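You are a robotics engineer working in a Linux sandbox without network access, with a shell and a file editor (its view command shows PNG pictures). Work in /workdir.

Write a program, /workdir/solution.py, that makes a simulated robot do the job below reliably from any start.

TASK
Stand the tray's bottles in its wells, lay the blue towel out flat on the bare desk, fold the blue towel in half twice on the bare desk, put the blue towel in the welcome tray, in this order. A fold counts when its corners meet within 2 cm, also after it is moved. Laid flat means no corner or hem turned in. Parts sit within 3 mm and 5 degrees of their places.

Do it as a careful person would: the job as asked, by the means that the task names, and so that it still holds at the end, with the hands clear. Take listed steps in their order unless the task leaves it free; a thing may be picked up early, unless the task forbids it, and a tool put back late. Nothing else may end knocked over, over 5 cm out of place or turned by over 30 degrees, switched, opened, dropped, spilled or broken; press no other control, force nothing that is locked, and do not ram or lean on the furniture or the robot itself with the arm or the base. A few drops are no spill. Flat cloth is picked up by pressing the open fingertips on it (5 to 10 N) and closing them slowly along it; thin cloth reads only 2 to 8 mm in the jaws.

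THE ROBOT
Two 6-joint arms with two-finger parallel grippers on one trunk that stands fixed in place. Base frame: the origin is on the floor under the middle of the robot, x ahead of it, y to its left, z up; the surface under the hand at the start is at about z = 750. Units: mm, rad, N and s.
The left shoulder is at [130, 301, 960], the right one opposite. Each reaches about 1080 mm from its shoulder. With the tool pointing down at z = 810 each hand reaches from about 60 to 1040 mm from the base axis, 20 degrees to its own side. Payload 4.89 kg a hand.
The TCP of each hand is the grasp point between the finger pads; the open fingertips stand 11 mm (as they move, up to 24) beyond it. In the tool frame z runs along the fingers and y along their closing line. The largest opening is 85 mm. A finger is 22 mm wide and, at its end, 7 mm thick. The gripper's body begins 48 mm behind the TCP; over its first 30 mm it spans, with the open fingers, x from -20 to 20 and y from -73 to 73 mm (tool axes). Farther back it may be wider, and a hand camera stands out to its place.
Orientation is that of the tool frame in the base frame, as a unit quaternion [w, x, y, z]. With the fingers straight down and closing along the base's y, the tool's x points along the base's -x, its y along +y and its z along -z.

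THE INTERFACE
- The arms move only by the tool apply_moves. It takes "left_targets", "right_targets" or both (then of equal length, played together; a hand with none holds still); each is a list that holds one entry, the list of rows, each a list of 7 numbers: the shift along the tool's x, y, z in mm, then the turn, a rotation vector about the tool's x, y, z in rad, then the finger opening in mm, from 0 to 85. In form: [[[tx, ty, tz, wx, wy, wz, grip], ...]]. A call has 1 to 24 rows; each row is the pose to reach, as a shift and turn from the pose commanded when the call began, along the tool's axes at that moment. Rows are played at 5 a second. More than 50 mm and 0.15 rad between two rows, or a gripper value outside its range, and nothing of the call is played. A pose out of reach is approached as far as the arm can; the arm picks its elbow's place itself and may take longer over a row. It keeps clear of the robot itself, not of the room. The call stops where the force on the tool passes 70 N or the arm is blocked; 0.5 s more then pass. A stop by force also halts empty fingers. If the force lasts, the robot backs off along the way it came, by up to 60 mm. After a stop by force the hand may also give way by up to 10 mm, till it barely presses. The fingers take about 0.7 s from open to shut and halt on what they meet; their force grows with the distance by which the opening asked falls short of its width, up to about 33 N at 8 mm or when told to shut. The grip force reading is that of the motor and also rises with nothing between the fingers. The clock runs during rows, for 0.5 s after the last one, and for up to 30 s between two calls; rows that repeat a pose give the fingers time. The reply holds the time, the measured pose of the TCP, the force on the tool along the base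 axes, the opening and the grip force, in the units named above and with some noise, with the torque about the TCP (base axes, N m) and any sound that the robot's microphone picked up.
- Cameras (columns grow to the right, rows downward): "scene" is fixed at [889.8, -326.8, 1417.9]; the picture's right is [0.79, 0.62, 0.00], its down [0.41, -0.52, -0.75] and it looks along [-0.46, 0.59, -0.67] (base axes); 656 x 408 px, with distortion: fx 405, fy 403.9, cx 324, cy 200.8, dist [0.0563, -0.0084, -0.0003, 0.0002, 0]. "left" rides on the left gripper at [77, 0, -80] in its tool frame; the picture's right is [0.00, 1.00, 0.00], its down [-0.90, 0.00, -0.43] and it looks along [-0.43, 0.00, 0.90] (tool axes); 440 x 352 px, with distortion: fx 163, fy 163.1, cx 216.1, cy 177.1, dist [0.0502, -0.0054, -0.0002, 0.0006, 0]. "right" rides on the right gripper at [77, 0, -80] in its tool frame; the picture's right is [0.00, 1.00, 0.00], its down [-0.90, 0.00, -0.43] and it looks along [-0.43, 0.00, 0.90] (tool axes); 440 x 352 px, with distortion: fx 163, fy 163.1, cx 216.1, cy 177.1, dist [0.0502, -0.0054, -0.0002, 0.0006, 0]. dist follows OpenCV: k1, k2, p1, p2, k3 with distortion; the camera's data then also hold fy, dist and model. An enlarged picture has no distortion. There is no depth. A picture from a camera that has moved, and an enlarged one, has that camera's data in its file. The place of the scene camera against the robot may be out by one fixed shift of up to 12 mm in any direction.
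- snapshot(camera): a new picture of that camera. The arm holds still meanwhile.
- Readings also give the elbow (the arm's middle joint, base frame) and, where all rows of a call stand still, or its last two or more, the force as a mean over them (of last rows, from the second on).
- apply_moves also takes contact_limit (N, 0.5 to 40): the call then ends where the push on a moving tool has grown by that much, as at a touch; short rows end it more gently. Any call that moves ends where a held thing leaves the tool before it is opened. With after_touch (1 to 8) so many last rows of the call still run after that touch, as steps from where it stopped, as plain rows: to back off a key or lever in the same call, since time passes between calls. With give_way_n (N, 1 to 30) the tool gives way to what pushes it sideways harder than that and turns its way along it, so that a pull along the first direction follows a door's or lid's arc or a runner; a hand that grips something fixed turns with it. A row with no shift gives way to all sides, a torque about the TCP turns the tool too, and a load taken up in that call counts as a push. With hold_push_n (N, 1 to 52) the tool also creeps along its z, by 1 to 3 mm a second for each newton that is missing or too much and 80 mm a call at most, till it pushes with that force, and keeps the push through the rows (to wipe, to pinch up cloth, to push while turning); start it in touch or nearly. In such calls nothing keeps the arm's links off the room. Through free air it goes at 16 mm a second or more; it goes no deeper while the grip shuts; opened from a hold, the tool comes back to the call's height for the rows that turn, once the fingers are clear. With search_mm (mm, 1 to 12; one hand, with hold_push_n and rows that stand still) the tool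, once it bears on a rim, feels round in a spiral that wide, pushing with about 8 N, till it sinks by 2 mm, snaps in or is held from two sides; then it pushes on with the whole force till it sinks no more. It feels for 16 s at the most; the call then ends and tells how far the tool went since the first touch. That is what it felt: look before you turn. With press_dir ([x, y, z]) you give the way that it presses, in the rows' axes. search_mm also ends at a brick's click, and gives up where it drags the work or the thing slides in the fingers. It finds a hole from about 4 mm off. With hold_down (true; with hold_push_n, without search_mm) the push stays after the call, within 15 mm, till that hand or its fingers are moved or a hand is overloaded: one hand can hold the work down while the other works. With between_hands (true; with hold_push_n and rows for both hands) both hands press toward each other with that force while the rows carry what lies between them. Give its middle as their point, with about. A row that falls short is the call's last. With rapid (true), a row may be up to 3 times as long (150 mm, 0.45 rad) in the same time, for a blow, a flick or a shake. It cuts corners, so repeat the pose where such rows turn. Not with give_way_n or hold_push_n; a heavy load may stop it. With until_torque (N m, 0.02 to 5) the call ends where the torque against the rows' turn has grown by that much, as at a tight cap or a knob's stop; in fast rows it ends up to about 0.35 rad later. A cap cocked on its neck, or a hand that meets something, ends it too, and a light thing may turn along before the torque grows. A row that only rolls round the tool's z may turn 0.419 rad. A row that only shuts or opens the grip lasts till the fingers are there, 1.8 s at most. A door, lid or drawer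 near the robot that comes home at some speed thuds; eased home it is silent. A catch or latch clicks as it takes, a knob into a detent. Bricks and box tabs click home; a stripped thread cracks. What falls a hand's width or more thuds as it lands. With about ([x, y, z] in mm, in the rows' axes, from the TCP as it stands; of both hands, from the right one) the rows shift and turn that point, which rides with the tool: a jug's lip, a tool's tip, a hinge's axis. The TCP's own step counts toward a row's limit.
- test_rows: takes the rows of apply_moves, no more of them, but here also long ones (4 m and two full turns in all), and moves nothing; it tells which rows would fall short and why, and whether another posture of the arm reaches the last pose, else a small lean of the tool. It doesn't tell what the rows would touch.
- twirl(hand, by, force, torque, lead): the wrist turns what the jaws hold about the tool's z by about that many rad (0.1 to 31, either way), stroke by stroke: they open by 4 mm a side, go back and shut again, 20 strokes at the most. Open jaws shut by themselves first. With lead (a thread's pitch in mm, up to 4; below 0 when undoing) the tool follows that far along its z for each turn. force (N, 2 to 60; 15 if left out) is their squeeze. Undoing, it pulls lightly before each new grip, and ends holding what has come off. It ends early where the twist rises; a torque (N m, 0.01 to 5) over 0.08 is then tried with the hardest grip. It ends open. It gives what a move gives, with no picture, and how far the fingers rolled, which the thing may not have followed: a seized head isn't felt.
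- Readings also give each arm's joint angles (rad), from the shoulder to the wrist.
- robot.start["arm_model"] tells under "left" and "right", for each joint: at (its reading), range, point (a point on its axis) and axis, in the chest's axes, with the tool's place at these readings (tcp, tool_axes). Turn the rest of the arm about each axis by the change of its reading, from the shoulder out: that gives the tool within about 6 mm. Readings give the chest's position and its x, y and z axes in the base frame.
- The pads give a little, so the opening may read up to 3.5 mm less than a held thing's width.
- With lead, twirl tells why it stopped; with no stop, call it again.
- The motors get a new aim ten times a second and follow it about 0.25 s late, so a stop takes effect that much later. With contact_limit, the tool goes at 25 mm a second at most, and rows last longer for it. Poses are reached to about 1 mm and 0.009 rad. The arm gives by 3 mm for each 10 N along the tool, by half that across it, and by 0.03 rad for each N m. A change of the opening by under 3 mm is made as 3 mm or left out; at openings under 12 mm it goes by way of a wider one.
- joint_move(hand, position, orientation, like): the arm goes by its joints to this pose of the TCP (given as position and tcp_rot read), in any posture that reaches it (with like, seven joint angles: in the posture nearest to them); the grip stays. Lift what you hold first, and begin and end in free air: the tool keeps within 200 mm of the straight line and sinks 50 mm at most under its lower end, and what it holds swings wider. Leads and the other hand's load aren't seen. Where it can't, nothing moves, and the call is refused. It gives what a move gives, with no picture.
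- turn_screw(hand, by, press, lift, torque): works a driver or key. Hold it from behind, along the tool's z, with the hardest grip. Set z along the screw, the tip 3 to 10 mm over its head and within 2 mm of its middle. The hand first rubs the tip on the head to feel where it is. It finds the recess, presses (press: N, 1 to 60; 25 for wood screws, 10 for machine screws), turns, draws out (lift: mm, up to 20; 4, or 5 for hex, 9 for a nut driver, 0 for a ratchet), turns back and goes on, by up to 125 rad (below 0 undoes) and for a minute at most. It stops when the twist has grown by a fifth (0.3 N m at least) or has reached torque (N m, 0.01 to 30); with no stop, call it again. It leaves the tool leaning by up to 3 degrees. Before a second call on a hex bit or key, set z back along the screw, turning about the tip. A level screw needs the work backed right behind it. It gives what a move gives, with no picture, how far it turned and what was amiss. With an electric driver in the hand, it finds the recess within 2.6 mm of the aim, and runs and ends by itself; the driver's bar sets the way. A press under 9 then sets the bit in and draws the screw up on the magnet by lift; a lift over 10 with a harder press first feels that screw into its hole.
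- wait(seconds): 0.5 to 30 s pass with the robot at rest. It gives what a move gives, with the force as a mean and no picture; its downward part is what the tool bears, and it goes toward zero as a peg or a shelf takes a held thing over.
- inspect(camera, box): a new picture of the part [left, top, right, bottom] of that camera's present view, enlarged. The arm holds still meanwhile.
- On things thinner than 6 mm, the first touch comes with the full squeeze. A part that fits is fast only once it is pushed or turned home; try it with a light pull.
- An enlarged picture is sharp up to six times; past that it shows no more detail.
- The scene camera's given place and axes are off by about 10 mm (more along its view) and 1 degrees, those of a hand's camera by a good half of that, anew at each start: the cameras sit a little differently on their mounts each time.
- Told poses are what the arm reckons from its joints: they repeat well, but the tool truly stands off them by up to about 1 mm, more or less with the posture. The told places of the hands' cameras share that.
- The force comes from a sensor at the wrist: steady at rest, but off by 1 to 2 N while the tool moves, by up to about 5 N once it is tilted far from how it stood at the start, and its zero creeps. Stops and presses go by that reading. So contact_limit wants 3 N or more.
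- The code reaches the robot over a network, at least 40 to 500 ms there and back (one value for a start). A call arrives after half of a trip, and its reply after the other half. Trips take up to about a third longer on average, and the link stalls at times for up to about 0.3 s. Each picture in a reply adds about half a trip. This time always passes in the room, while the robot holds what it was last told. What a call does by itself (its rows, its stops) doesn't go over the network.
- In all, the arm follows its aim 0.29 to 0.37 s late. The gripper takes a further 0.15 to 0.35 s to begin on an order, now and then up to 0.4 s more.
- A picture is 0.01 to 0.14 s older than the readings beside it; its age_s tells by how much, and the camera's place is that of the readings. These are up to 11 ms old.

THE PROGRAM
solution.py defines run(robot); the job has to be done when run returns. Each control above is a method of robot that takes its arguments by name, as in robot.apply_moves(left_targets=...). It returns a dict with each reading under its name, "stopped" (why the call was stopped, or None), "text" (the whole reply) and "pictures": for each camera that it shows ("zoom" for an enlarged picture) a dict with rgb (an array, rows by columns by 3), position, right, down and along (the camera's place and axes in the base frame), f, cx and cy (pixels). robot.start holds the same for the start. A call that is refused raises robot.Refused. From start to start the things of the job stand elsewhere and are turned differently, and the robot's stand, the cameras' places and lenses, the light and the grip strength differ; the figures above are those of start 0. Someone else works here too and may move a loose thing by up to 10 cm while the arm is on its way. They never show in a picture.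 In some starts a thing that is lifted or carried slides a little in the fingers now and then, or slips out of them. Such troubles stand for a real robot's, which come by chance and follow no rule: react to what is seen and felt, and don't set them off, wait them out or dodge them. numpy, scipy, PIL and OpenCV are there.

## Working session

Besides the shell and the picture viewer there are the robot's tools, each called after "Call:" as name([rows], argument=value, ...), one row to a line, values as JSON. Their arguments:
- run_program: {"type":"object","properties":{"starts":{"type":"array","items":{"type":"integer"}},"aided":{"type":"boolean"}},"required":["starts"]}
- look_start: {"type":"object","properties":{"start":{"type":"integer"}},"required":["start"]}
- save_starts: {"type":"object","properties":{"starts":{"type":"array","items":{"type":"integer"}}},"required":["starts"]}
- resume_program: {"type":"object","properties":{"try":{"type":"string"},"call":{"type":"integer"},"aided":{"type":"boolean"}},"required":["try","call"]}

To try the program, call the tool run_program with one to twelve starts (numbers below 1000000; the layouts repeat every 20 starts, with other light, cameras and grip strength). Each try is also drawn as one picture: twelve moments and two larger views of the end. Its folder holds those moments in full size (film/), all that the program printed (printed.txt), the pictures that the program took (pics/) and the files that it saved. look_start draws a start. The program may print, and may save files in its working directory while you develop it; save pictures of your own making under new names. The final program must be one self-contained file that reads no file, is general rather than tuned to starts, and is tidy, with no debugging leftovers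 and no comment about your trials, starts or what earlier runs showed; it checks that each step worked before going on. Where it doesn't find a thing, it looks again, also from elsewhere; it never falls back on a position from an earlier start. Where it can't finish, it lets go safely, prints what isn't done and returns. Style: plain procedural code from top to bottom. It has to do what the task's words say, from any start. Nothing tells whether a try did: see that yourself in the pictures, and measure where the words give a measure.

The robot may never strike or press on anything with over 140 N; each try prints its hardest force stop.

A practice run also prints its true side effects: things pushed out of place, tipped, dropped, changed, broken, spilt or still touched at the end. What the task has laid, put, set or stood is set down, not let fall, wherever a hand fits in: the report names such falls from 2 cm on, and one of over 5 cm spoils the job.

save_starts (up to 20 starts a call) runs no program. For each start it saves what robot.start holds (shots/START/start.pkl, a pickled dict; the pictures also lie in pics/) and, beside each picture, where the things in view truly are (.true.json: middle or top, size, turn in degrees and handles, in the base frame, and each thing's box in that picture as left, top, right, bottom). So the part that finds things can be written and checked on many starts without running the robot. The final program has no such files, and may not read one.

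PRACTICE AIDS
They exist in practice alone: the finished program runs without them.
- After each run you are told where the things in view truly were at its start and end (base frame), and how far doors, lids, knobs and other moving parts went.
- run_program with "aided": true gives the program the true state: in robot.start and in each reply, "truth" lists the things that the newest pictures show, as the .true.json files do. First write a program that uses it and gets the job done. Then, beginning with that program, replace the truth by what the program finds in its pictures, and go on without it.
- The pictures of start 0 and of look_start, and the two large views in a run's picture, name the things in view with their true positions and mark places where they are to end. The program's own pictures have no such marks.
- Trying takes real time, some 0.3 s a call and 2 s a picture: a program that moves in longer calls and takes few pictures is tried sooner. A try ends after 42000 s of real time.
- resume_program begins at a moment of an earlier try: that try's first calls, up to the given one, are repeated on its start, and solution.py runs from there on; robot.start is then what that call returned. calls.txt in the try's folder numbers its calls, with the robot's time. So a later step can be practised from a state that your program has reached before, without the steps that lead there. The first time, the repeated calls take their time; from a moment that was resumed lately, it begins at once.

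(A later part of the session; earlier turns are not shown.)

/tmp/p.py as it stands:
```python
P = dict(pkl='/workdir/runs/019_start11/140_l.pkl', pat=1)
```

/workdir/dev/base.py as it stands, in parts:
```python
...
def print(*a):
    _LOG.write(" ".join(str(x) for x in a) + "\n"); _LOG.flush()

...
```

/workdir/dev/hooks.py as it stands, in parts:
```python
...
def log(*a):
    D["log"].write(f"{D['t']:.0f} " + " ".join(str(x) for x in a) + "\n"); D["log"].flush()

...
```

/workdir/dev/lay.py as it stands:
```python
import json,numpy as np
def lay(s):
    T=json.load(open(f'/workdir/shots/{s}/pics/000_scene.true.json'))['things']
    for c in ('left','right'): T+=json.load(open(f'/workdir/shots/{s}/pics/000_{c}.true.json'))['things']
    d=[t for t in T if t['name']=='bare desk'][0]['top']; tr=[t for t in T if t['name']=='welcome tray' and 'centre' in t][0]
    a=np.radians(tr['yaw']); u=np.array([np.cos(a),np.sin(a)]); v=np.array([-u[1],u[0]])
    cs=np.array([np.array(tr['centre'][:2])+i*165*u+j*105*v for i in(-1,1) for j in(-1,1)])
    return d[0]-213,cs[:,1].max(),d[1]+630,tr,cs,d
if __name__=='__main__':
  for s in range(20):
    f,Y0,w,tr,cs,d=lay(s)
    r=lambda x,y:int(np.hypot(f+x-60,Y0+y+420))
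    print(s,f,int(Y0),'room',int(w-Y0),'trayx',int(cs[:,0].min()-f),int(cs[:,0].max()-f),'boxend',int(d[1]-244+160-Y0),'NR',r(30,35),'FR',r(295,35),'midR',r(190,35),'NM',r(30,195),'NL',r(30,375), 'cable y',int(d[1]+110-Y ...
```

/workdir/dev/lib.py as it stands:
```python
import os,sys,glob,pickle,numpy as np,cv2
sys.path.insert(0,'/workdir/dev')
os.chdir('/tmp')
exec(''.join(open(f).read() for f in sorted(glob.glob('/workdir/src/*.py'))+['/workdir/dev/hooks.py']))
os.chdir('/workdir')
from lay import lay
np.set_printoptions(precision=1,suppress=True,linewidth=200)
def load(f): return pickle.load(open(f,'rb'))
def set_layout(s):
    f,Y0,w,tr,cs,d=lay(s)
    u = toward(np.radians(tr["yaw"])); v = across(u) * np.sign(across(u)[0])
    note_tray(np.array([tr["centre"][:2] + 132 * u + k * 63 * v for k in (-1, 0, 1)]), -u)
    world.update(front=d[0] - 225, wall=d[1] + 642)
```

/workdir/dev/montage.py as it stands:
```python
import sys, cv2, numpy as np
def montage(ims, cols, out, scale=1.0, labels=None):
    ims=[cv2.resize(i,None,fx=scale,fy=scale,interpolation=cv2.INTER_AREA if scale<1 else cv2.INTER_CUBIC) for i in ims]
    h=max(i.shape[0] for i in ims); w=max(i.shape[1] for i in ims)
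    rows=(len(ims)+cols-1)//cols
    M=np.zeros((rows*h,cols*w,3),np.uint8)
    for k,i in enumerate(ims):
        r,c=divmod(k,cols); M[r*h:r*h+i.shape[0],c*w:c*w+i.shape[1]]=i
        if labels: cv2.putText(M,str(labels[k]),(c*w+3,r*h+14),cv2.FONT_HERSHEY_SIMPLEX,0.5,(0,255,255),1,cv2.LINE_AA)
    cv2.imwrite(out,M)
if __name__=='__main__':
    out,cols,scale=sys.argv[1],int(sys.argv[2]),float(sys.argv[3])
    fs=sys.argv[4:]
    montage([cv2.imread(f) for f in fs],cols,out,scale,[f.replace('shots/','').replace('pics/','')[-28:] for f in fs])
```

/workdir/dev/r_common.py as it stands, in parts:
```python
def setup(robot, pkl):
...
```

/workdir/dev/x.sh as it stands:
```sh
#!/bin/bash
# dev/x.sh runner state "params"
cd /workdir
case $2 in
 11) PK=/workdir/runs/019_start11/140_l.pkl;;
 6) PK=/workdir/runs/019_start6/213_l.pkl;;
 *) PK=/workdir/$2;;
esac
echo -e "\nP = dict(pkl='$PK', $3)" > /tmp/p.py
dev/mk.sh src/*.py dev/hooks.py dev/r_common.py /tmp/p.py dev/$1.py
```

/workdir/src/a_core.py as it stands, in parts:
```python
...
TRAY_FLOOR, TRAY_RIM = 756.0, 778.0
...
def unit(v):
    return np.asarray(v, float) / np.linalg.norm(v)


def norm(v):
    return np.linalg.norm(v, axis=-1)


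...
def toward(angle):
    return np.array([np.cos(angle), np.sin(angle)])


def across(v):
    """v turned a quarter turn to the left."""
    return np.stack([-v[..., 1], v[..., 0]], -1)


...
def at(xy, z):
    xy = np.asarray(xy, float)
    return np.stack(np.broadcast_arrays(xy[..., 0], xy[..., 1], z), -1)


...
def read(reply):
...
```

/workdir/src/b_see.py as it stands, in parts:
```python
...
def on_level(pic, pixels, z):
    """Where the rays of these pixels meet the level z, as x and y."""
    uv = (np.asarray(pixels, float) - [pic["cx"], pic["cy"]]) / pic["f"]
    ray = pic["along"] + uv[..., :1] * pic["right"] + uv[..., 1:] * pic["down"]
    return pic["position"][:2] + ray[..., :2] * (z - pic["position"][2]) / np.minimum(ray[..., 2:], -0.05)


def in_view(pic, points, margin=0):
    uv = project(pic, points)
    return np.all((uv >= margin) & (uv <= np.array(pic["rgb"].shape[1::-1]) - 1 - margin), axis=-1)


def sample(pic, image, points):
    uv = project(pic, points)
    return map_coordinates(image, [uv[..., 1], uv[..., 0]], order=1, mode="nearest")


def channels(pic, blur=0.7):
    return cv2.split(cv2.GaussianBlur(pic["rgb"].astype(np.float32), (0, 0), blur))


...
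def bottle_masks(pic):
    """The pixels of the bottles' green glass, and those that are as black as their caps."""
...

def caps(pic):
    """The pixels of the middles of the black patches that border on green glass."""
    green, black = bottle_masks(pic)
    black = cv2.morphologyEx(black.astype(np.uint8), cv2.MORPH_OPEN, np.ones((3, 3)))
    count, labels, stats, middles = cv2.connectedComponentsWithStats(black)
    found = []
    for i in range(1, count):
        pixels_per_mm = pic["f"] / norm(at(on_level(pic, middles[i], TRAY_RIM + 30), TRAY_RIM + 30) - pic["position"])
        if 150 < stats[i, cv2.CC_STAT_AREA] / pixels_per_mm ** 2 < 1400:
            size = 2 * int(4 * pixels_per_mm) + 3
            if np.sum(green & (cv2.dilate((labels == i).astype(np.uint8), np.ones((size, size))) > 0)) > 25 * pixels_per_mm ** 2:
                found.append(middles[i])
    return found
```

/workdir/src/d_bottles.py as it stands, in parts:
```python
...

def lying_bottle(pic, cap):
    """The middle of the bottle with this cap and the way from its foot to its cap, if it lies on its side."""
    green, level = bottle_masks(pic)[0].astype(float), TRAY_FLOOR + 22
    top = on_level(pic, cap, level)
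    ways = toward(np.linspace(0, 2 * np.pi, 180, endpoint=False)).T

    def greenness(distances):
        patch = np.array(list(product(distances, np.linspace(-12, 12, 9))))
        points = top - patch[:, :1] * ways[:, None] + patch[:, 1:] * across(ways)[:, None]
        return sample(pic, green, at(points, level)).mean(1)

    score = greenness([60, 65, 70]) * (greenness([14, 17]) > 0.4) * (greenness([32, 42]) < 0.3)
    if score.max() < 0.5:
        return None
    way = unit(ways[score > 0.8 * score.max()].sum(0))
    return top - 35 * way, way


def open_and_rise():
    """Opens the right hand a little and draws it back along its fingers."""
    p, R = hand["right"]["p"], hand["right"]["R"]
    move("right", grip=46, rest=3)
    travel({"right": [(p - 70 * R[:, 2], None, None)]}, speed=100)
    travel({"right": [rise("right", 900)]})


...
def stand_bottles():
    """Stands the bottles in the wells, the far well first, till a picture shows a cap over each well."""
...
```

View /workdir/view/a.png

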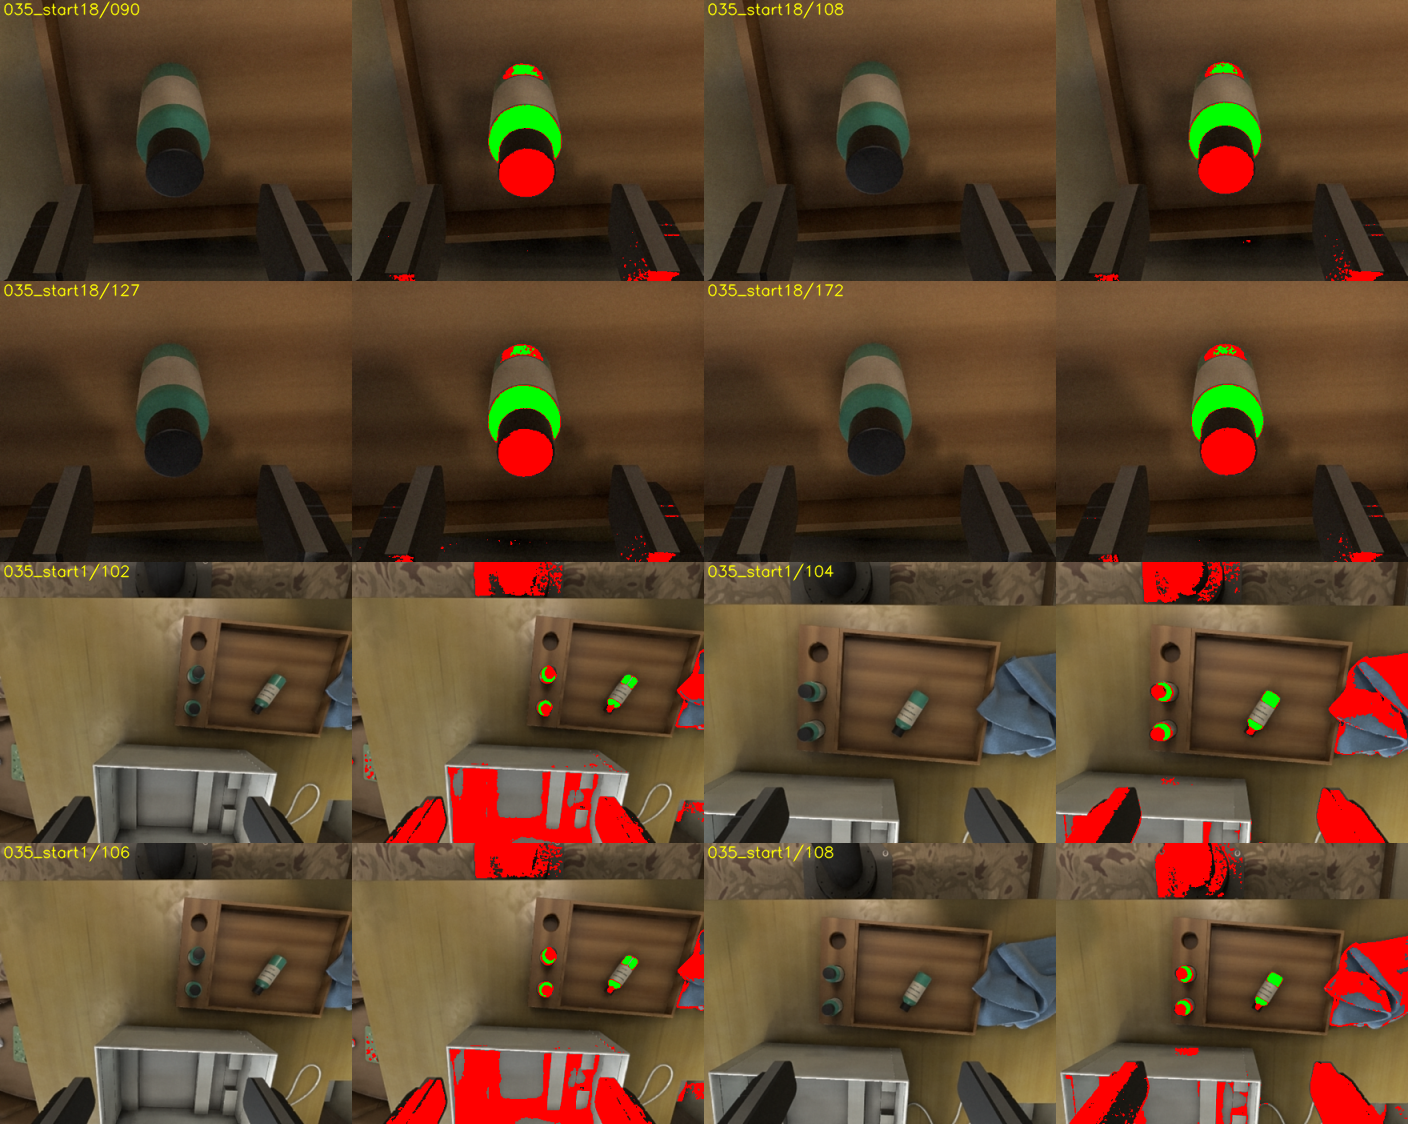

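```bash
cd /workdir; ls runs | tr '\n' ' '; cat > /tmp/t.py <<'E'
exec(open('/workdir/dev/lib.py').read())
import collections
def caps2(pic, amin=150, rad=4, gmin=25):
    green, black = bottle_masks(pic)
    black = cv2.morphologyEx(black.astype(np.uint8), cv2.MORPH_OPEN, np.ones((3, 3)))
    count, labels, stats, middles = cv2.connectedComponentsWithStats(black)
    found = []
    for i in range(1, count):
        k = pic["f"] / norm(at(on_level(pic, middles[i], TRAY_RIM + 30), TRAY_RIM + 30) - pic["position"])
        a = stats[i, cv2.CC_STAT_AREA] / k ** 2
        if 20 < a < 1400:
            gs=[]
            for rad in (4,8):
                size = 2 * int(rad * k) + 3
                gs.append(np.sum(green & (cv2.dilate((labels == i).astype(np.uint8), np.ones((size, size))) > 0))/k**2)
            found.append((middles[i],a,gs))
    return found
T=[];F=[];M=[]
for f in sorted(glob.glob('runs/0*/*_r.pkl')):
    try: pic,tr,hd,w=load(f)
    except Exception as e: continue
    if not tr or 20<hd['right']['opening']<40: continue
    B=[t for t in tr if t['name']=='mouthwash bottle']
    if len(B)==0 or any(b['tilt']>20 for b in B): continue
    tops=[np.array(b['centre'])+[0,0,36] for b in B]
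    c=caps2(pic); hit=set()
    for m,a,gs in c:
        d=[norm(on_level(pic,m,t[2])-t[:2]) for t in tops]
        if min(d)<12: T.append((f,a,*gs,min(d))); hit.add(np.argmin(d))
        elif gs[1]>10: F.append((f,a,*gs,min(d)))
    for i,t in enumerate(tops):
        if i not in hit and in_view(pic,t,15): M.append(f)
A=np.array([t[1:] for t in T]); print(len(T),np.percentile(A,[0,1,5,50,95,100],axis=0))
print(len(F),len(M),M[:30])
for x in sorted(F,key=lambda x:-min(x[1],x[3]))[:25]: print(x[0],np.round(x[1:]))
for x in sorted(T,key=lambda x:x[3])[:10]: print('T',x[0],np.round(x[1:]))
for f in ['102','104','106','108']:
    pic=load(f'runs/035_start1/{f}_r.pkl')[0]; print([(round(a),np.round(g)) for m,a,g in caps2(pic) if g[1]>5])
E
python3 /tmp/t.py
```

```text
002_start0 003_start0 004_start0 004_start2 004_start3 004_start4 005_start0 005_start13 005_start15 005_start3 005_start4 005_start8 006_start0 006_start13 006_start15 006_start3 006_start4 006_start8 007_start13 007_start4 008_start0 008_start1 008_start11 008_start13 008_start15 008_start18 008_start3 008_start4 008_start6 008_start8 009_start1 009_start10 009_start11 009_start17 009_start18 009_start2 009_start6 009_start7 010_start1 010_start17 010_start6 011_start17 012_start17 013_start17 014_start6 015_start1 015_start10 015_start11 015_start17 015_start18 015_start2 016_start8 017_start3 018_start0 018_start11 018_start17 018_start6 019_start0 019_start11 019_start17 019_start6 020_start11 021_start11 022_start11 023_start11 024_start11 025_start11 026_start11 027_start11 028_start11 029_start11 030_start11 031_start11 032_start11 033_start11 034_start11 035_start0 035_start1 035_start11 035_start17 035_start18 035_start6 036_start11 037_start6 038_start11 039_start11 040_start6 041_start11 042_start6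 043_start6 044_start6 045_start6 046_start11 047_start6 048_start11 049_start6 050_start11 830 [[ 29.5   0.    0.    0.1]
 [ 69.4   0.    0.    0.1]
 [288.   23.7 109.2   0.3]
 [438.1 220.8 321.8   1.7]
 [618.5 329.9 449.8   6.7]
 [807.9 386.5 512.9  12. ]]
253 13 ['runs/010_start1/003_r.pkl', 'runs/010_start1/027_r.pkl', 'runs/010_start17/116_r.pkl', 'runs/010_start17/125_r.pkl', 'runs/010_start17/134_r.pkl', 'runs/015_start1/003_r.pkl', 'runs/015_start1/027_r.pkl', 'runs/015_start10/037_r.pkl', 'runs/015_start2/003_r.pkl', 'runs/018_start0/037_r.pkl', 'runs/019_start0/037_r.pkl', 'runs/035_start1/003_r.pkl', 'runs/035_start1/027_r.pkl']
runs/015_start11/009_r.pkl [438. 228. 410.  25.]
runs/019_start11/009_r.pkl [407. 232. 416.  25.]
runs/035_start11/009_r.pkl [425. 214. 395.  25.]
runs/018_start11/009_r.pkl [415. 156. 331.  26.]
runs/015_start2/003_r.pkl [314. 161. 307.  12.]
runs/018_start11/013_r.pkl [251. 106. 248.  24.]
runs/035_start11/005_r.pkl [246. 139. 272.  18.]
runs/019_start11/013_r.pkl [233.  93. 236.  25.]
runs/035_start11/013_r.pkl [251.  87. 227.  24.]
runs/015_start11/013_r.pkl [243.  81. 222.  25.]
runs/015_start11/005_r.pkl [221. 137. 272.  18.]
runs/018_start0/005_r.pkl [210. 155. 316.  27.]
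runs/035_start0/005_r.pkl [210. 155. 316.  27.]
runs/018_start11/005_r.pkl [208. 132. 264.  18.]
runs/019_start0/005_r.pkl [197. 140. 291.  28.]
runs/019_start11/005_r.pkl [194. 127. 257.  17.]
runs/015_start10/005_r.pkl [167. 113. 248.  39.]
runs/018_start11/027_r.pkl [166.  74. 186.  24.]
runs/019_start0/027_r.pkl [156. 122. 192.  44.]
runs/018_start6/005_r.pkl [150. 160. 332.  13.]
runs/019_start6/037_r.pkl [979.  48. 150.  26.]
runs/019_start11/027_r.pkl [144.  89. 228.  31.]
runs/018_start6/037_r.pkl [977.  40. 143.  25.]
runs/018_start0/005_r.pkl [141.  64. 176.  21.]
runs/035_start0/005_r.pkl [141.  64. 176.  21.]
T runs/010_start1/035_r.pkl [55.  0.  0.  2.]
T runs/015_start1/037_r.pkl [57.  0.  0.  3.]
T runs/015_start17/054_r.pkl [217.   0.   0.  11.]
T runs/015_start18/054_r.pkl [87.  0.  0.  3.]
T runs/015_start2/037_r.pkl [37.  0.  0. 12.]
T runs/018_start17/054_r.pkl [203.   0.   0.  11.]
T runs/035_start0/037_r.pkl [161.   0.   0.   3.]
T runs/035_start1/037_r.pkl [63.  0.  0.  3.]
T runs/035_start17/053_r.pkl [208.   0.   0.  11.]
T runs/035_start18/054_r.pkl [90.  0.  0.  2.]
[(475, array([285., 344.])), (447, array([270., 281.])), (205, array([112., 228.]))]
[(454, array([184., 327.])), (469, array([185., 328.])), (122, array([100., 199.])), (33, array([ 56., 153.]))]
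[(509, array([269., 300.])), (444, array([266., 282.])), (189, array([126., 242.]))]
[(419, array([242., 326.])), (423, array([222., 310.])), (100, array([ 76., 189.])), (44, array([ 74., 186.]))]
```

```bash
cd /workdir; cat > /tmp/t.py <<'E'
exec(open('/workdir/dev/lib.py').read())
from montage import montage
def caps2(pic):
    green, black = bottle_masks(pic)
    r,g,b=channels(pic)
    black = cv2.morphologyEx(black.astype(np.uint8), cv2.MORPH_OPEN, np.ones((3, 3)))
    count, labels, stats, middles = cv2.connectedComponentsWithStats(black)
    found = []
    for i in range(1, count):
        k = pic["f"] / norm(at(on_level(pic, middles[i], TRAY_RIM + 30), TRAY_RIM + 30) - pic["position"])
        a = stats[i, cv2.CC_STAT_AREA] / k ** 2
        if 60 < a < 1400:
            size = 2 * int(8 * k) + 3
            m=labels==i
            gs=np.sum(green & (cv2.dilate(m.astype(np.uint8), np.ones((size, size))) > 0))/k**2
            if gs>50: found.append((middles[i],a,gs,200*g[m].mean()/(r[m].mean()+b[m].mean()),100*g[m].mean()/np.median(r)))
    return found
T=[];F=[];M=[]
for f in sorted(glob.glob('runs/0*/*_r.pkl')):
    try: pic,tr,hd,w=load(f)
    except Exception as e: continue
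    if not tr or 20<hd['right']['opening']<40: continue
    B=[t for t in tr if t['name']=='mouthwash bottle']
    if len(B)==0 or any(b['tilt']>20 for b in B): continue
    tops=[np.array(b['centre'])+[0,0,36] for b in B]
    c=caps2(pic); hit=set()
    for m,*v in c:
        d=[norm(on_level(pic,m,t[2])-t[:2]) for t in tops]
        if min(d)<12: T.append((f,*v,min(d))); hit.add(np.argmin(d))
        else: F.append((f,*v,min(d)))
    for i,t in enumerate(tops):
        if i not in hit and in_view(pic,t,15): M.append(f)
A=np.array([t[1:] for t in T]); print(len(T),np.percentile(A,[0,1,5,50,95,99,100],axis=0))
print(len(F),len(M),[m[5:-6] for m in M])
for x in F: print(x[0],np.round(x[1:]))
for f in ['102','104','106','108']:
    pic=load(f'runs/035_start1/{f}_r.pkl')[0]; print([np.round(v) for m,*v in caps2(pic)])
ims=[];lab=[]
for f in ['015_start11/009','018_start0/005','019_start6/037','035_start1/003','035_start17/053','035_start18/054']:
    pic,tr,hd,w=load(f'runs/{f}_r.pkl')
    g,b=bottle_masks(pic)
    im=pic['rgb'][...,::-1].copy(); im2=im.copy(); im2[g]=(0,255,0); im2[b]=(0,0,255)
    ims+= [im,im2]; lab+=[f,'']
montage(ims,4,'view/a.png',0.8,lab)
E
python3 /tmp/t.py
```

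```text
810 [[ 61.1  55.4  97.   22.    0.1]
 [143.9  96.3  97.8  25.8   0.1]
 [324.1 121.8  99.2  28.7   0.3]
 [440.1 323.6 102.   41.5   1.7]
 [623.9 450.2 105.   64.2   6.6]
 [757.7 474.2 106.8  73.    9.3]
 [807.9 512.9 108.2  75.4  12. ]]
65 23 ['010_start1/003', '010_start1/027', '010_start17/116', '010_start17/125', '010_start17/134', '010_start6/035', '014_start6/001', '015_start1/003', '015_start1/027', '015_start1/037', '015_start10/037', '015_start2/003', '015_start2/037', '015_start2/057', '018_start0/037', '018_start6/037', '019_start0/037', '019_start6/037', '035_start0/037', '035_start1/003', '035_start1/027', '035_start18/027', '035_start6/037']
runs/010_start1/005_r.pkl [ 70. 207. 105.  85.  25.]
runs/010_start17/054_r.pkl [397.  53. 103.  55.  16.]
runs/010_start17/116_r.pkl [ 81.  53. 135.  55.  22.]
runs/010_start17/125_r.pkl [103.  57. 130.  57.  21.]
runs/010_start17/134_r.pkl [101.  58. 130.  58.  22.]
runs/010_start6/005_r.pkl [ 71. 238. 105.  26.  12.]
runs/010_start6/035_r.pkl [963. 140. 101.  54.  24.]
runs/014_start6/001_r.pkl [869. 139. 101.  55.  26.]
runs/015_start10/005_r.pkl [167. 248. 107.  80.  39.]
runs/015_start10/009_r.pkl [134.  98. 110.  75.  39.]
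runs/015_start10/065_r.pkl [ 83. 167. 105.  80.  29.]
runs/015_start10/081_r.pkl [119. 200. 107.  81.  28.]
runs/015_start11/003_r.pkl [ 80. 174. 109.  83.  16.]
runs/015_start11/005_r.pkl [221. 272. 104.  72.  18.]
runs/015_start11/009_r.pkl [438. 410. 103.  74.  25.]
runs/015_start11/013_r.pkl [243. 222. 104.  68.  25.]
runs/015_start2/003_r.pkl [314. 307. 103.  35.  12.]
runs/015_start2/057_r.pkl [590. 116.  98.  34.  22.]
runs/018_start0/005_r.pkl [141. 176. 107.  73.  21.]
runs/018_start0/005_r.pkl [210. 316. 106.  78.  27.]
runs/018_start0/009_r.pkl [135.  90. 108.  71.  30.]
runs/018_start0/013_r.pkl [115.  89. 111.  66.  32.]
runs/018_start0/027_r.pkl [ 75. 161. 108.  78.  43.]
runs/018_start0/037_r.pkl [966. 106. 101.  68.  22.]
runs/018_start11/005_r.pkl [208. 264. 103.  73.  18.]
runs/018_start11/009_r.pkl [415. 331. 103.  71.  26.]
runs/018_start11/013_r.pkl [251. 248. 103.  72.  24.]
runs/018_start11/027_r.pkl [166. 186. 105.  78.  24.]
runs/018_start11/027_r.pkl [118. 187. 103.  85.  32.]
runs/018_start11/092_r.pkl [ 76.  52. 101.  76.  30.]
runs/018_start17/035_r.pkl [ 77.  82. 118.  63.  40.]
runs/018_start6/005_r.pkl [150. 332. 107.  25.  13.]
runs/018_start6/009_r.pkl [ 65.  86. 113.  69.  40.]
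runs/018_start6/037_r.pkl [977. 143. 100.  57.  25.]
runs/018_start6/052_r.pkl [392. 101. 102.  64.  17.]
runs/019_start0/005_r.pkl [129. 160. 108.  72.  21.]
runs/019_start0/005_r.pkl [197. 291. 106.  77.  28.]
runs/019_start0/009_r.pkl [179. 139. 107.  74.  29.]
runs/019_start0/013_r.pkl [120.  70. 111.  66.  33.]
runs/019_start0/027_r.pkl [156. 192. 109.  76.  44.]
runs/019_start0/027_r.pkl [ 81.  59. 108.  74.  26.]
runs/019_start11/005_r.pkl [194. 257. 104.  74.  17.]
runs/019_start11/009_r.pkl [407. 416. 103.  74.  25.]
runs/019_start11/013_r.pkl [233. 236. 103.  70.  25.]
runs/019_start11/027_r.pkl [101.  84. 104.  72.  26.]
runs/019_start11/027_r.pkl [144. 228. 103.  88.  31.]
runs/019_start11/081_r.pkl [ 80.  54. 101.  75.  30.]
runs/019_start17/054_r.pkl [540.  72. 103.  52.  17.]
runs/019_start6/005_r.pkl [ 78. 306. 112.  20.  15.]
runs/019_start6/037_r.pkl [979. 150. 100.  56.  26.]
runs/019_start6/052_r.pkl [390. 101. 102.  64.  16.]
runs/035_start0/005_r.pkl [141. 176. 107.  73.  21.]
runs/035_start0/005_r.pkl [210. 316. 106.  78.  27.]
runs/035_start0/009_r.pkl [159.  93. 109.  71.  31.]
runs/035_start0/013_r.pkl [119.  88. 110.  67.  32.]
runs/035_start0/027_r.pkl [ 80. 159. 110.  73.  44.]
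runs/035_start0/037_r.pkl [729. 104. 102.  54.  26.]
runs/035_start11/005_r.pkl [246. 272. 104.  71.  18.]
runs/035_start11/009_r.pkl [425. 395. 103.  73.  25.]
runs/035_start11/013_r.pkl [251. 227. 104.  67.  24.]
runs/035_start11/027_r.pkl [135. 193. 105.  79.  23.]
runs/035_start11/027_r.pkl [125. 250. 105.  87.  30.]
runs/035_start6/005_r.pkl [105. 332. 111.  21.  14.]
runs/035_start6/037_r.pkl [956.  98. 101.  53.  23.]
runs/035_start6/052_r.pkl [389. 113. 102.  64.  17.]
[array([475., 344., 106.,  46.]), array([447., 281., 110.,  32.]), array([205., 228., 106.,  32.])]
[array([454., 327., 103.,  44.]), array([469., 328., 104.,  36.]), array([122., 199., 104.,  29.])]
[array([509., 300., 107.,  47.]), array([444., 282., 111.,  33.]), array([189., 242., 105.,  30.])]
[array([419., 326., 105.,  44.]), array([423., 310., 105.,  36.]), array([100., 189., 107.,  28.])]
```

View /workdir/view/a.png

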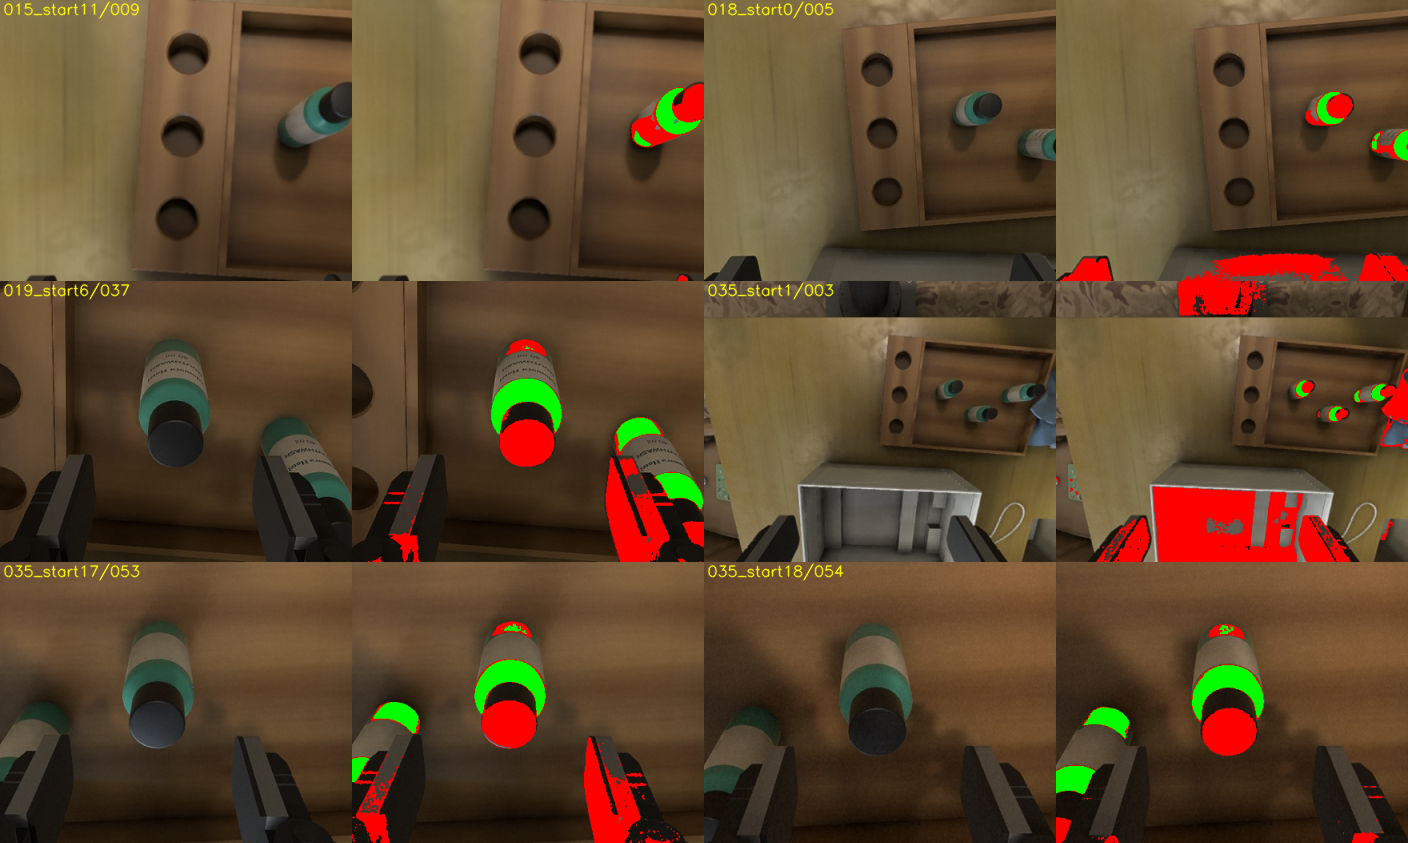

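```bash
cd /workdir; python3 - <<'E'
s=open('src/b_see.py').read()
old=s[s.index('def caps(pic):'):]
new='''def caps(pic):
    """The pixels of the middles of the black patches that border on green glass; a small one has to be very dark."""
    green, black = bottle_masks(pic)
    shade = pic["rgb"][..., 1] / np.median(pic["rgb"][..., 0])
    black = cv2.morphologyEx(black.astype(np.uint8), cv2.MORPH_OPEN, np.ones((3, 3)))
    count, labels, stats, middles = cv2.connectedComponentsWithStats(black)
    found = []
    for i in range(1, count):
        pixels_per_mm = pic["f"] / norm(at(on_level(pic, middles[i], TRAY_RIM + 30), TRAY_RIM + 30) - pic["position"])
        if max(210 * shade[labels == i].mean(), 70) < stats[i, cv2.CC_STAT_AREA] / pixels_per_mm ** 2 < 1400:
            size = 2 * int(8 * pixels_per_mm) + 3
            if np.sum(green & (cv2.dilate((labels == i).astype(np.uint8), np.ones((size, size))) > 0)) > 50 * pixels_per_mm ** 2:
                found.append(middles[i])
    return found
'''
open('src/b_see.py','w').write(s.replace(old,new))
E
cat dev/r_bottles.py; tail -20 runs/035_start1/log.txt | cut -c1-200; sed -n 85,110p runs/035_start1/calls.txt | cut -c1-150
cat > /tmp/t.py <<'E'
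exec(open('/workdir/dev/lib.py').read())
for f in ['102','104','106','108']:
    pic,tr,hd,w=load(f'runs/035_start1/{f}_r.pkl')
    print([lying_bottle(pic,c) for c in caps(pic)])
print([t for t in tr if t['name']=='mouthwash bottle'])
E
python3 /tmp/t.py
```

```text
def run(robot):
    world["robot"] = robot
    read(robot.start)
    for h in HANDS:
        hand[h]["grip"] = 85
    try:
        park("left")
        find_tray(calibrate())
        park("right")
        find_desk()
        park("left")
        log("desk", world["front"], world["wall"], world["tray_end"])
        stand_bottles()
        park("right")
        print("ok")
    except Trouble as trouble:
        print("trouble", trouble)
    log("end")
75 seat l[129,238,1081]o=85.3 r[211,-308,804]o=29.6 held [-1. -1. -2.] tilt 0
82 tray [147,-305] loose [[145,-65],[185,-142]] empty 2 wellerr [-0.4 -1. ] | z798 t0 w238 | z798 t0 w167 | z798 t0 w1
92 grip l[129,237,1081]o=85.3 r[185,-142,799]o=29.6
95 well seen [array([-0.1, -0.1])] l[129,237,1080]o=85.3 r[153,-249,854]o=29.6
95 held 74.0 held [ -0.   1. -34.] tilt 2
111 tray [147,-305] loose [[145,-65],[158,-195]] empty 2 wellerr [-1.  -0.8] | z798 t0 w238 | z798 t0 w110 | z798 t0 w1
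120 grip l[131,237,1080]o=85.3 r[159,-196,799]o=30.0
122 well seen [array([ 0.4, -0.4])] l[131,236,1080]o=85.3 r[151,-249,854]o=30.0
122 held 41.0 held [-0.  0. -1.] tilt 0
128 seat l[131,237,1080]o=85.3 r[148,-306,803]o=30.0 held [-0.  0. -1.] tilt 0
135 tray [148,-307] loose [[145,-64]] empty 1 wellerr [-0.5 -2.1] | z798 t0 w238 | z798 t0 w1 | z798 t0 w1
145 grip l[131,238,1080]o=85.3 r[146,-65,798]o=29.6
147 STOP stopped in row 9 (right hand): the held thing left the tool; the commanded pose is now the measured one l[131,238,1080]o=85.3 r[106,-188,854]o=0.0
147 trouble stopped in row 9 (right hand): the held thing left the tool; the commanded pose is now the measured one
154 tray [147,-307] loose  empty 1 wellerr [-0.7 -1.9] | z771 t90 w162 | z798 t0 w1 | z798 t0 w1
158 tray [148,-307] loose  empty 1 wellerr [-0.6 -1.6] | z771 t90 w162 | z798 t0 w1 | z798 t0 w1
162 tray [148,-305] loose  empty 1 wellerr [-0.7 -0.6] | z771 t90 w162 | z798 t0 w1 | z798 t0 w1
166 tray [147,-305] loose  empty 1 wellerr [-1.  -0.5] | z771 t90 w162 | z798 t0 w1 | z798 t0 w1
166 trouble a bottle or the tray was not found l[130,238,1080]o=85.3 r[205,-216,1112]o=85.3
166 end
85 136.7 s apply_moves
86 136.8 s inspect
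87 138.4 s apply_moves
88 138.5 s inspect
89 142.6 s apply_moves
90 144.6 s apply_moves
91 146.9 s apply_moves
92 149.0 s apply_moves
93 150.6 s apply_moves
94 151.6 s apply_moves
95 153.5 s apply_moves
96 153.6 s inspect
97 155.8 s apply_moves
98 155.9 s inspect
99 158.1 s apply_moves
100 158.2 s inspect
101 160.2 s apply_moves
102 160.3 s inspect
103 162.4 s apply_moves
104 162.5 s inspect
105 164.5 s apply_moves
106 164.6 s inspect
107 166.5 s apply_moves
108 166.6 s inspect
[None, (array([519.1,  80.1]), array([ 1., -0.])), (array([520., 236.]), array([ 0.9, -0.5]))]
[None, None, (array([522.9, 236.7]), array([ 0.9, -0.5]))]
[None, None, (array([520.2, 236. ]), array([ 0.9, -0.5]))]
[None, None, (array([521.5, 236.7]), array([ 0.9, -0.5]))]
[{'name': 'mouthwash bottle', 'centre': [525.0, 236.0, 771.0], 'size': [30.0, 30.0, 84.0], 'yaw': -121.0, 'tilt': 90, 'foot_top_z': [751.0, 791.0]}, {'name': 'mouthwash bottle', 'centre': [487.0, 78.0, 798.0], 'size': [30.0, 30.0, 84.0], 'yaw': -92.0, 'tilt': 0, 'foot_top_z': [756.0, 840.0]}, {'name': 'mouthwash bottle', 'centre': [550.0, 73.0, 798.0], 'size': [30.0, 30.0, 84.0], 'yaw': -100.0, 'tilt': 0, 'foot_top_z': [756.0, 840.0]}]
```

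```bash
cd /workdir; python3 - <<'E'
s=open('src/d_bottles.py').read()
a=s.index('def lying_bottle'); b=s.index('def open_and_rise')
new='''def lying_bottle(pic, cap):
    """The middle of the bottle with this cap and the way from its foot to its cap, if it lies on its side."""
    red, _, blue = channels(pic)
    green, level = bottle_masks(pic)[0], TRAY_FLOOR + 22
    top = on_level(pic, cap, level)
    ways = toward(np.linspace(0, 2 * np.pi, 180, endpoint=False)).T

    def share(mask, distances):
        patch = np.array(list(product(distances, np.linspace(-12, 12, 9))))
        points = top - patch[:, :1] * ways[:, None] + patch[:, 1:] * across(ways)[:, None]
        return sample(pic, mask.astype(float), at(points, level)).mean(1)

    shoulder, label = share(green, [14, 17]), share(~green & (red < 1.85 * blue), [32, 42])
    foot = share(green, [60, 65, 70]) * (shoulder > 0.4) * (label > 0.6)
    if foot.max() < 0.5:
        return None
    way = unit(ways[foot > 0.8 * foot.max()].sum(0))
    return top - 35 * way, way


'''
open('src/d_bottles.py','w').write(s[:a]+new+s[b:])
E
python3 /tmp/t.py
cat > dev/r_b2.py <<'E'

def run(robot):
    setup(robot, P["pkl"])
    try:
        stand_bottles()
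    except Trouble as t:
        log("trouble", t)
E
dev/x.sh r_b2 runs/035_start1/096_r.pkl ""
```

```text
[None, None, (array([520., 236.]), array([ 0.9, -0.5]))]
[None, None, (array([522.9, 236.7]), array([ 0.9, -0.5]))]
[None, None, (array([520.2, 236. ]), array([ 0.9, -0.5]))]
[None, None, (array([521.5, 236.7]), array([ 0.9, -0.5]))]
[{'name': 'mouthwash bottle', 'centre': [525.0, 236.0, 771.0], 'size': [30.0, 30.0, 84.0], 'yaw': -121.0, 'tilt': 90, 'foot_top_z': [751.0, 791.0]}, {'name': 'mouthwash bottle', 'centre': [487.0, 78.0, 798.0], 'size': [30.0, 30.0, 84.0], 'yaw': -92.0, 'tilt': 0, 'foot_top_z': [756.0, 840.0]}, {'name': 'mouthwash bottle', 'centre': [550.0, 73.0, 798.0], 'size': [30.0, 30.0, 84.0], 'yaw': -100.0, 'tilt': 0, 'foot_top_z': [756.0, 840.0]}]
built
```

Call:
resume_program(try="035_start1", call=96, aided=true)

```text
start 1: the program ran to its end; ended at 233 s after 44 calls; force stops 0; side effects: none; picture: runs/051_start1/film.png
truly, at the start (base frame, mm): welcome tray middle [497.0, 210.0, 764.0], turned -94.0 degrees; mouthwash bottle middle [485.0, 316.0, 798.0], turned -94.0 degrees; mouthwash bottle middle [525.0, 241.0, 798.0], turned -94.0 degrees; mouthwash bottle middle [479.0, 172.0, 798.0], turned -94.0 degrees; blue towel middle [519.0, 466.0, 772.0], its own corners [[527.0, 509.0, 753.0], [595.0, 401.0, 753.0], [514.0, 347.0, 790.0], [412.0, 546.0, 753.0]], 30% lying open; bare desk top [565.0, 294.0, 750.0], turned -90.0 degrees; welcome tray top [500.0, 243.0, 756.0], turned -94.0 degrees; white box middle [763.0, 50.0, 825.0], turned -93.0 degrees
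truly, at the end (base frame, mm): welcome tray middle [497.0, 210.0, 764.0], turned -94.0 degrees; mouthwash bottle middle [423.0, 84.0, 798.0], turned -68.0 degrees; mouthwash bottle middle [487.0, 78.0, 798.0], turned -92.0 degrees; mouthwash bottle middle [550.0, 73.0, 798.0], turned -100.0 degrees; blue towel middle [519.0, 466.0, 772.0], its own corners [[527.0, 509.0, 753.0], [595.0, 401.0, 753.0], [514.0, 347.0, 790.0], [412.0, 546.0, 753.0]], 30% lying open; bare desk top [565.0, 294.0, 750.0], turned -90.0 degrees; welcome tray top [500.0, 243.0, 756.0], turned -94.0 degrees; white box middle [763.0, 50.0, 825.0], turned -93.0 degrees; thick USB cable middle [870.0, 266.0, 759.0]
```

```bash
cd /workdir; cat runs/051_start1/log.txt | cut -c1-200
```

```text
155 tray [148,-306] loose [[205,-168]] empty 1 wellerr [-0.4 -1.4] | z771 t90 w162 | z798 t0 w1 | z798 t0 w1
157 lying [184,-145] [ 0.85 -0.53]
165 grip l[130,238,1080]o=85.3 r[184,-145,779]o=29.6
181 tray [147,-306] loose [[160,-179]] empty 1 wellerr [-0.9 -1.5] | z771 t90 w161 | z798 t0 w1 | z798 t0 w1
183 lying [163,-142] [-0.07 -1.  ]
193 grip l[130,237,1080]o=85.3 r[162,-157,781]o=30.0
208 tray [147,-307] loose [[173,-140]] empty 1 wellerr [-0.8 -1.8] | z798 t0 w165 | z798 t0 w1 | z798 t0 w1
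217 grip l[130,238,1080]o=85.3 r[173,-141,799]o=29.6
220 well seen [array([0.8, 0.1])] l[130,238,1080]o=85.3 r[88,-243,854]o=29.6
220 held 40.0 held [ 0.  0. -1.] tilt 0
225 seat l[130,238,1080]o=85.3 r[84,-299,804]o=29.6 held [-1. -0. -6.] tilt 0
232 tray [147,-305] loose  empty 0 wellerr [-0.8 -2.9] | z798 t0 w2 | z798 t0 w1 | z798 t0 w1
```

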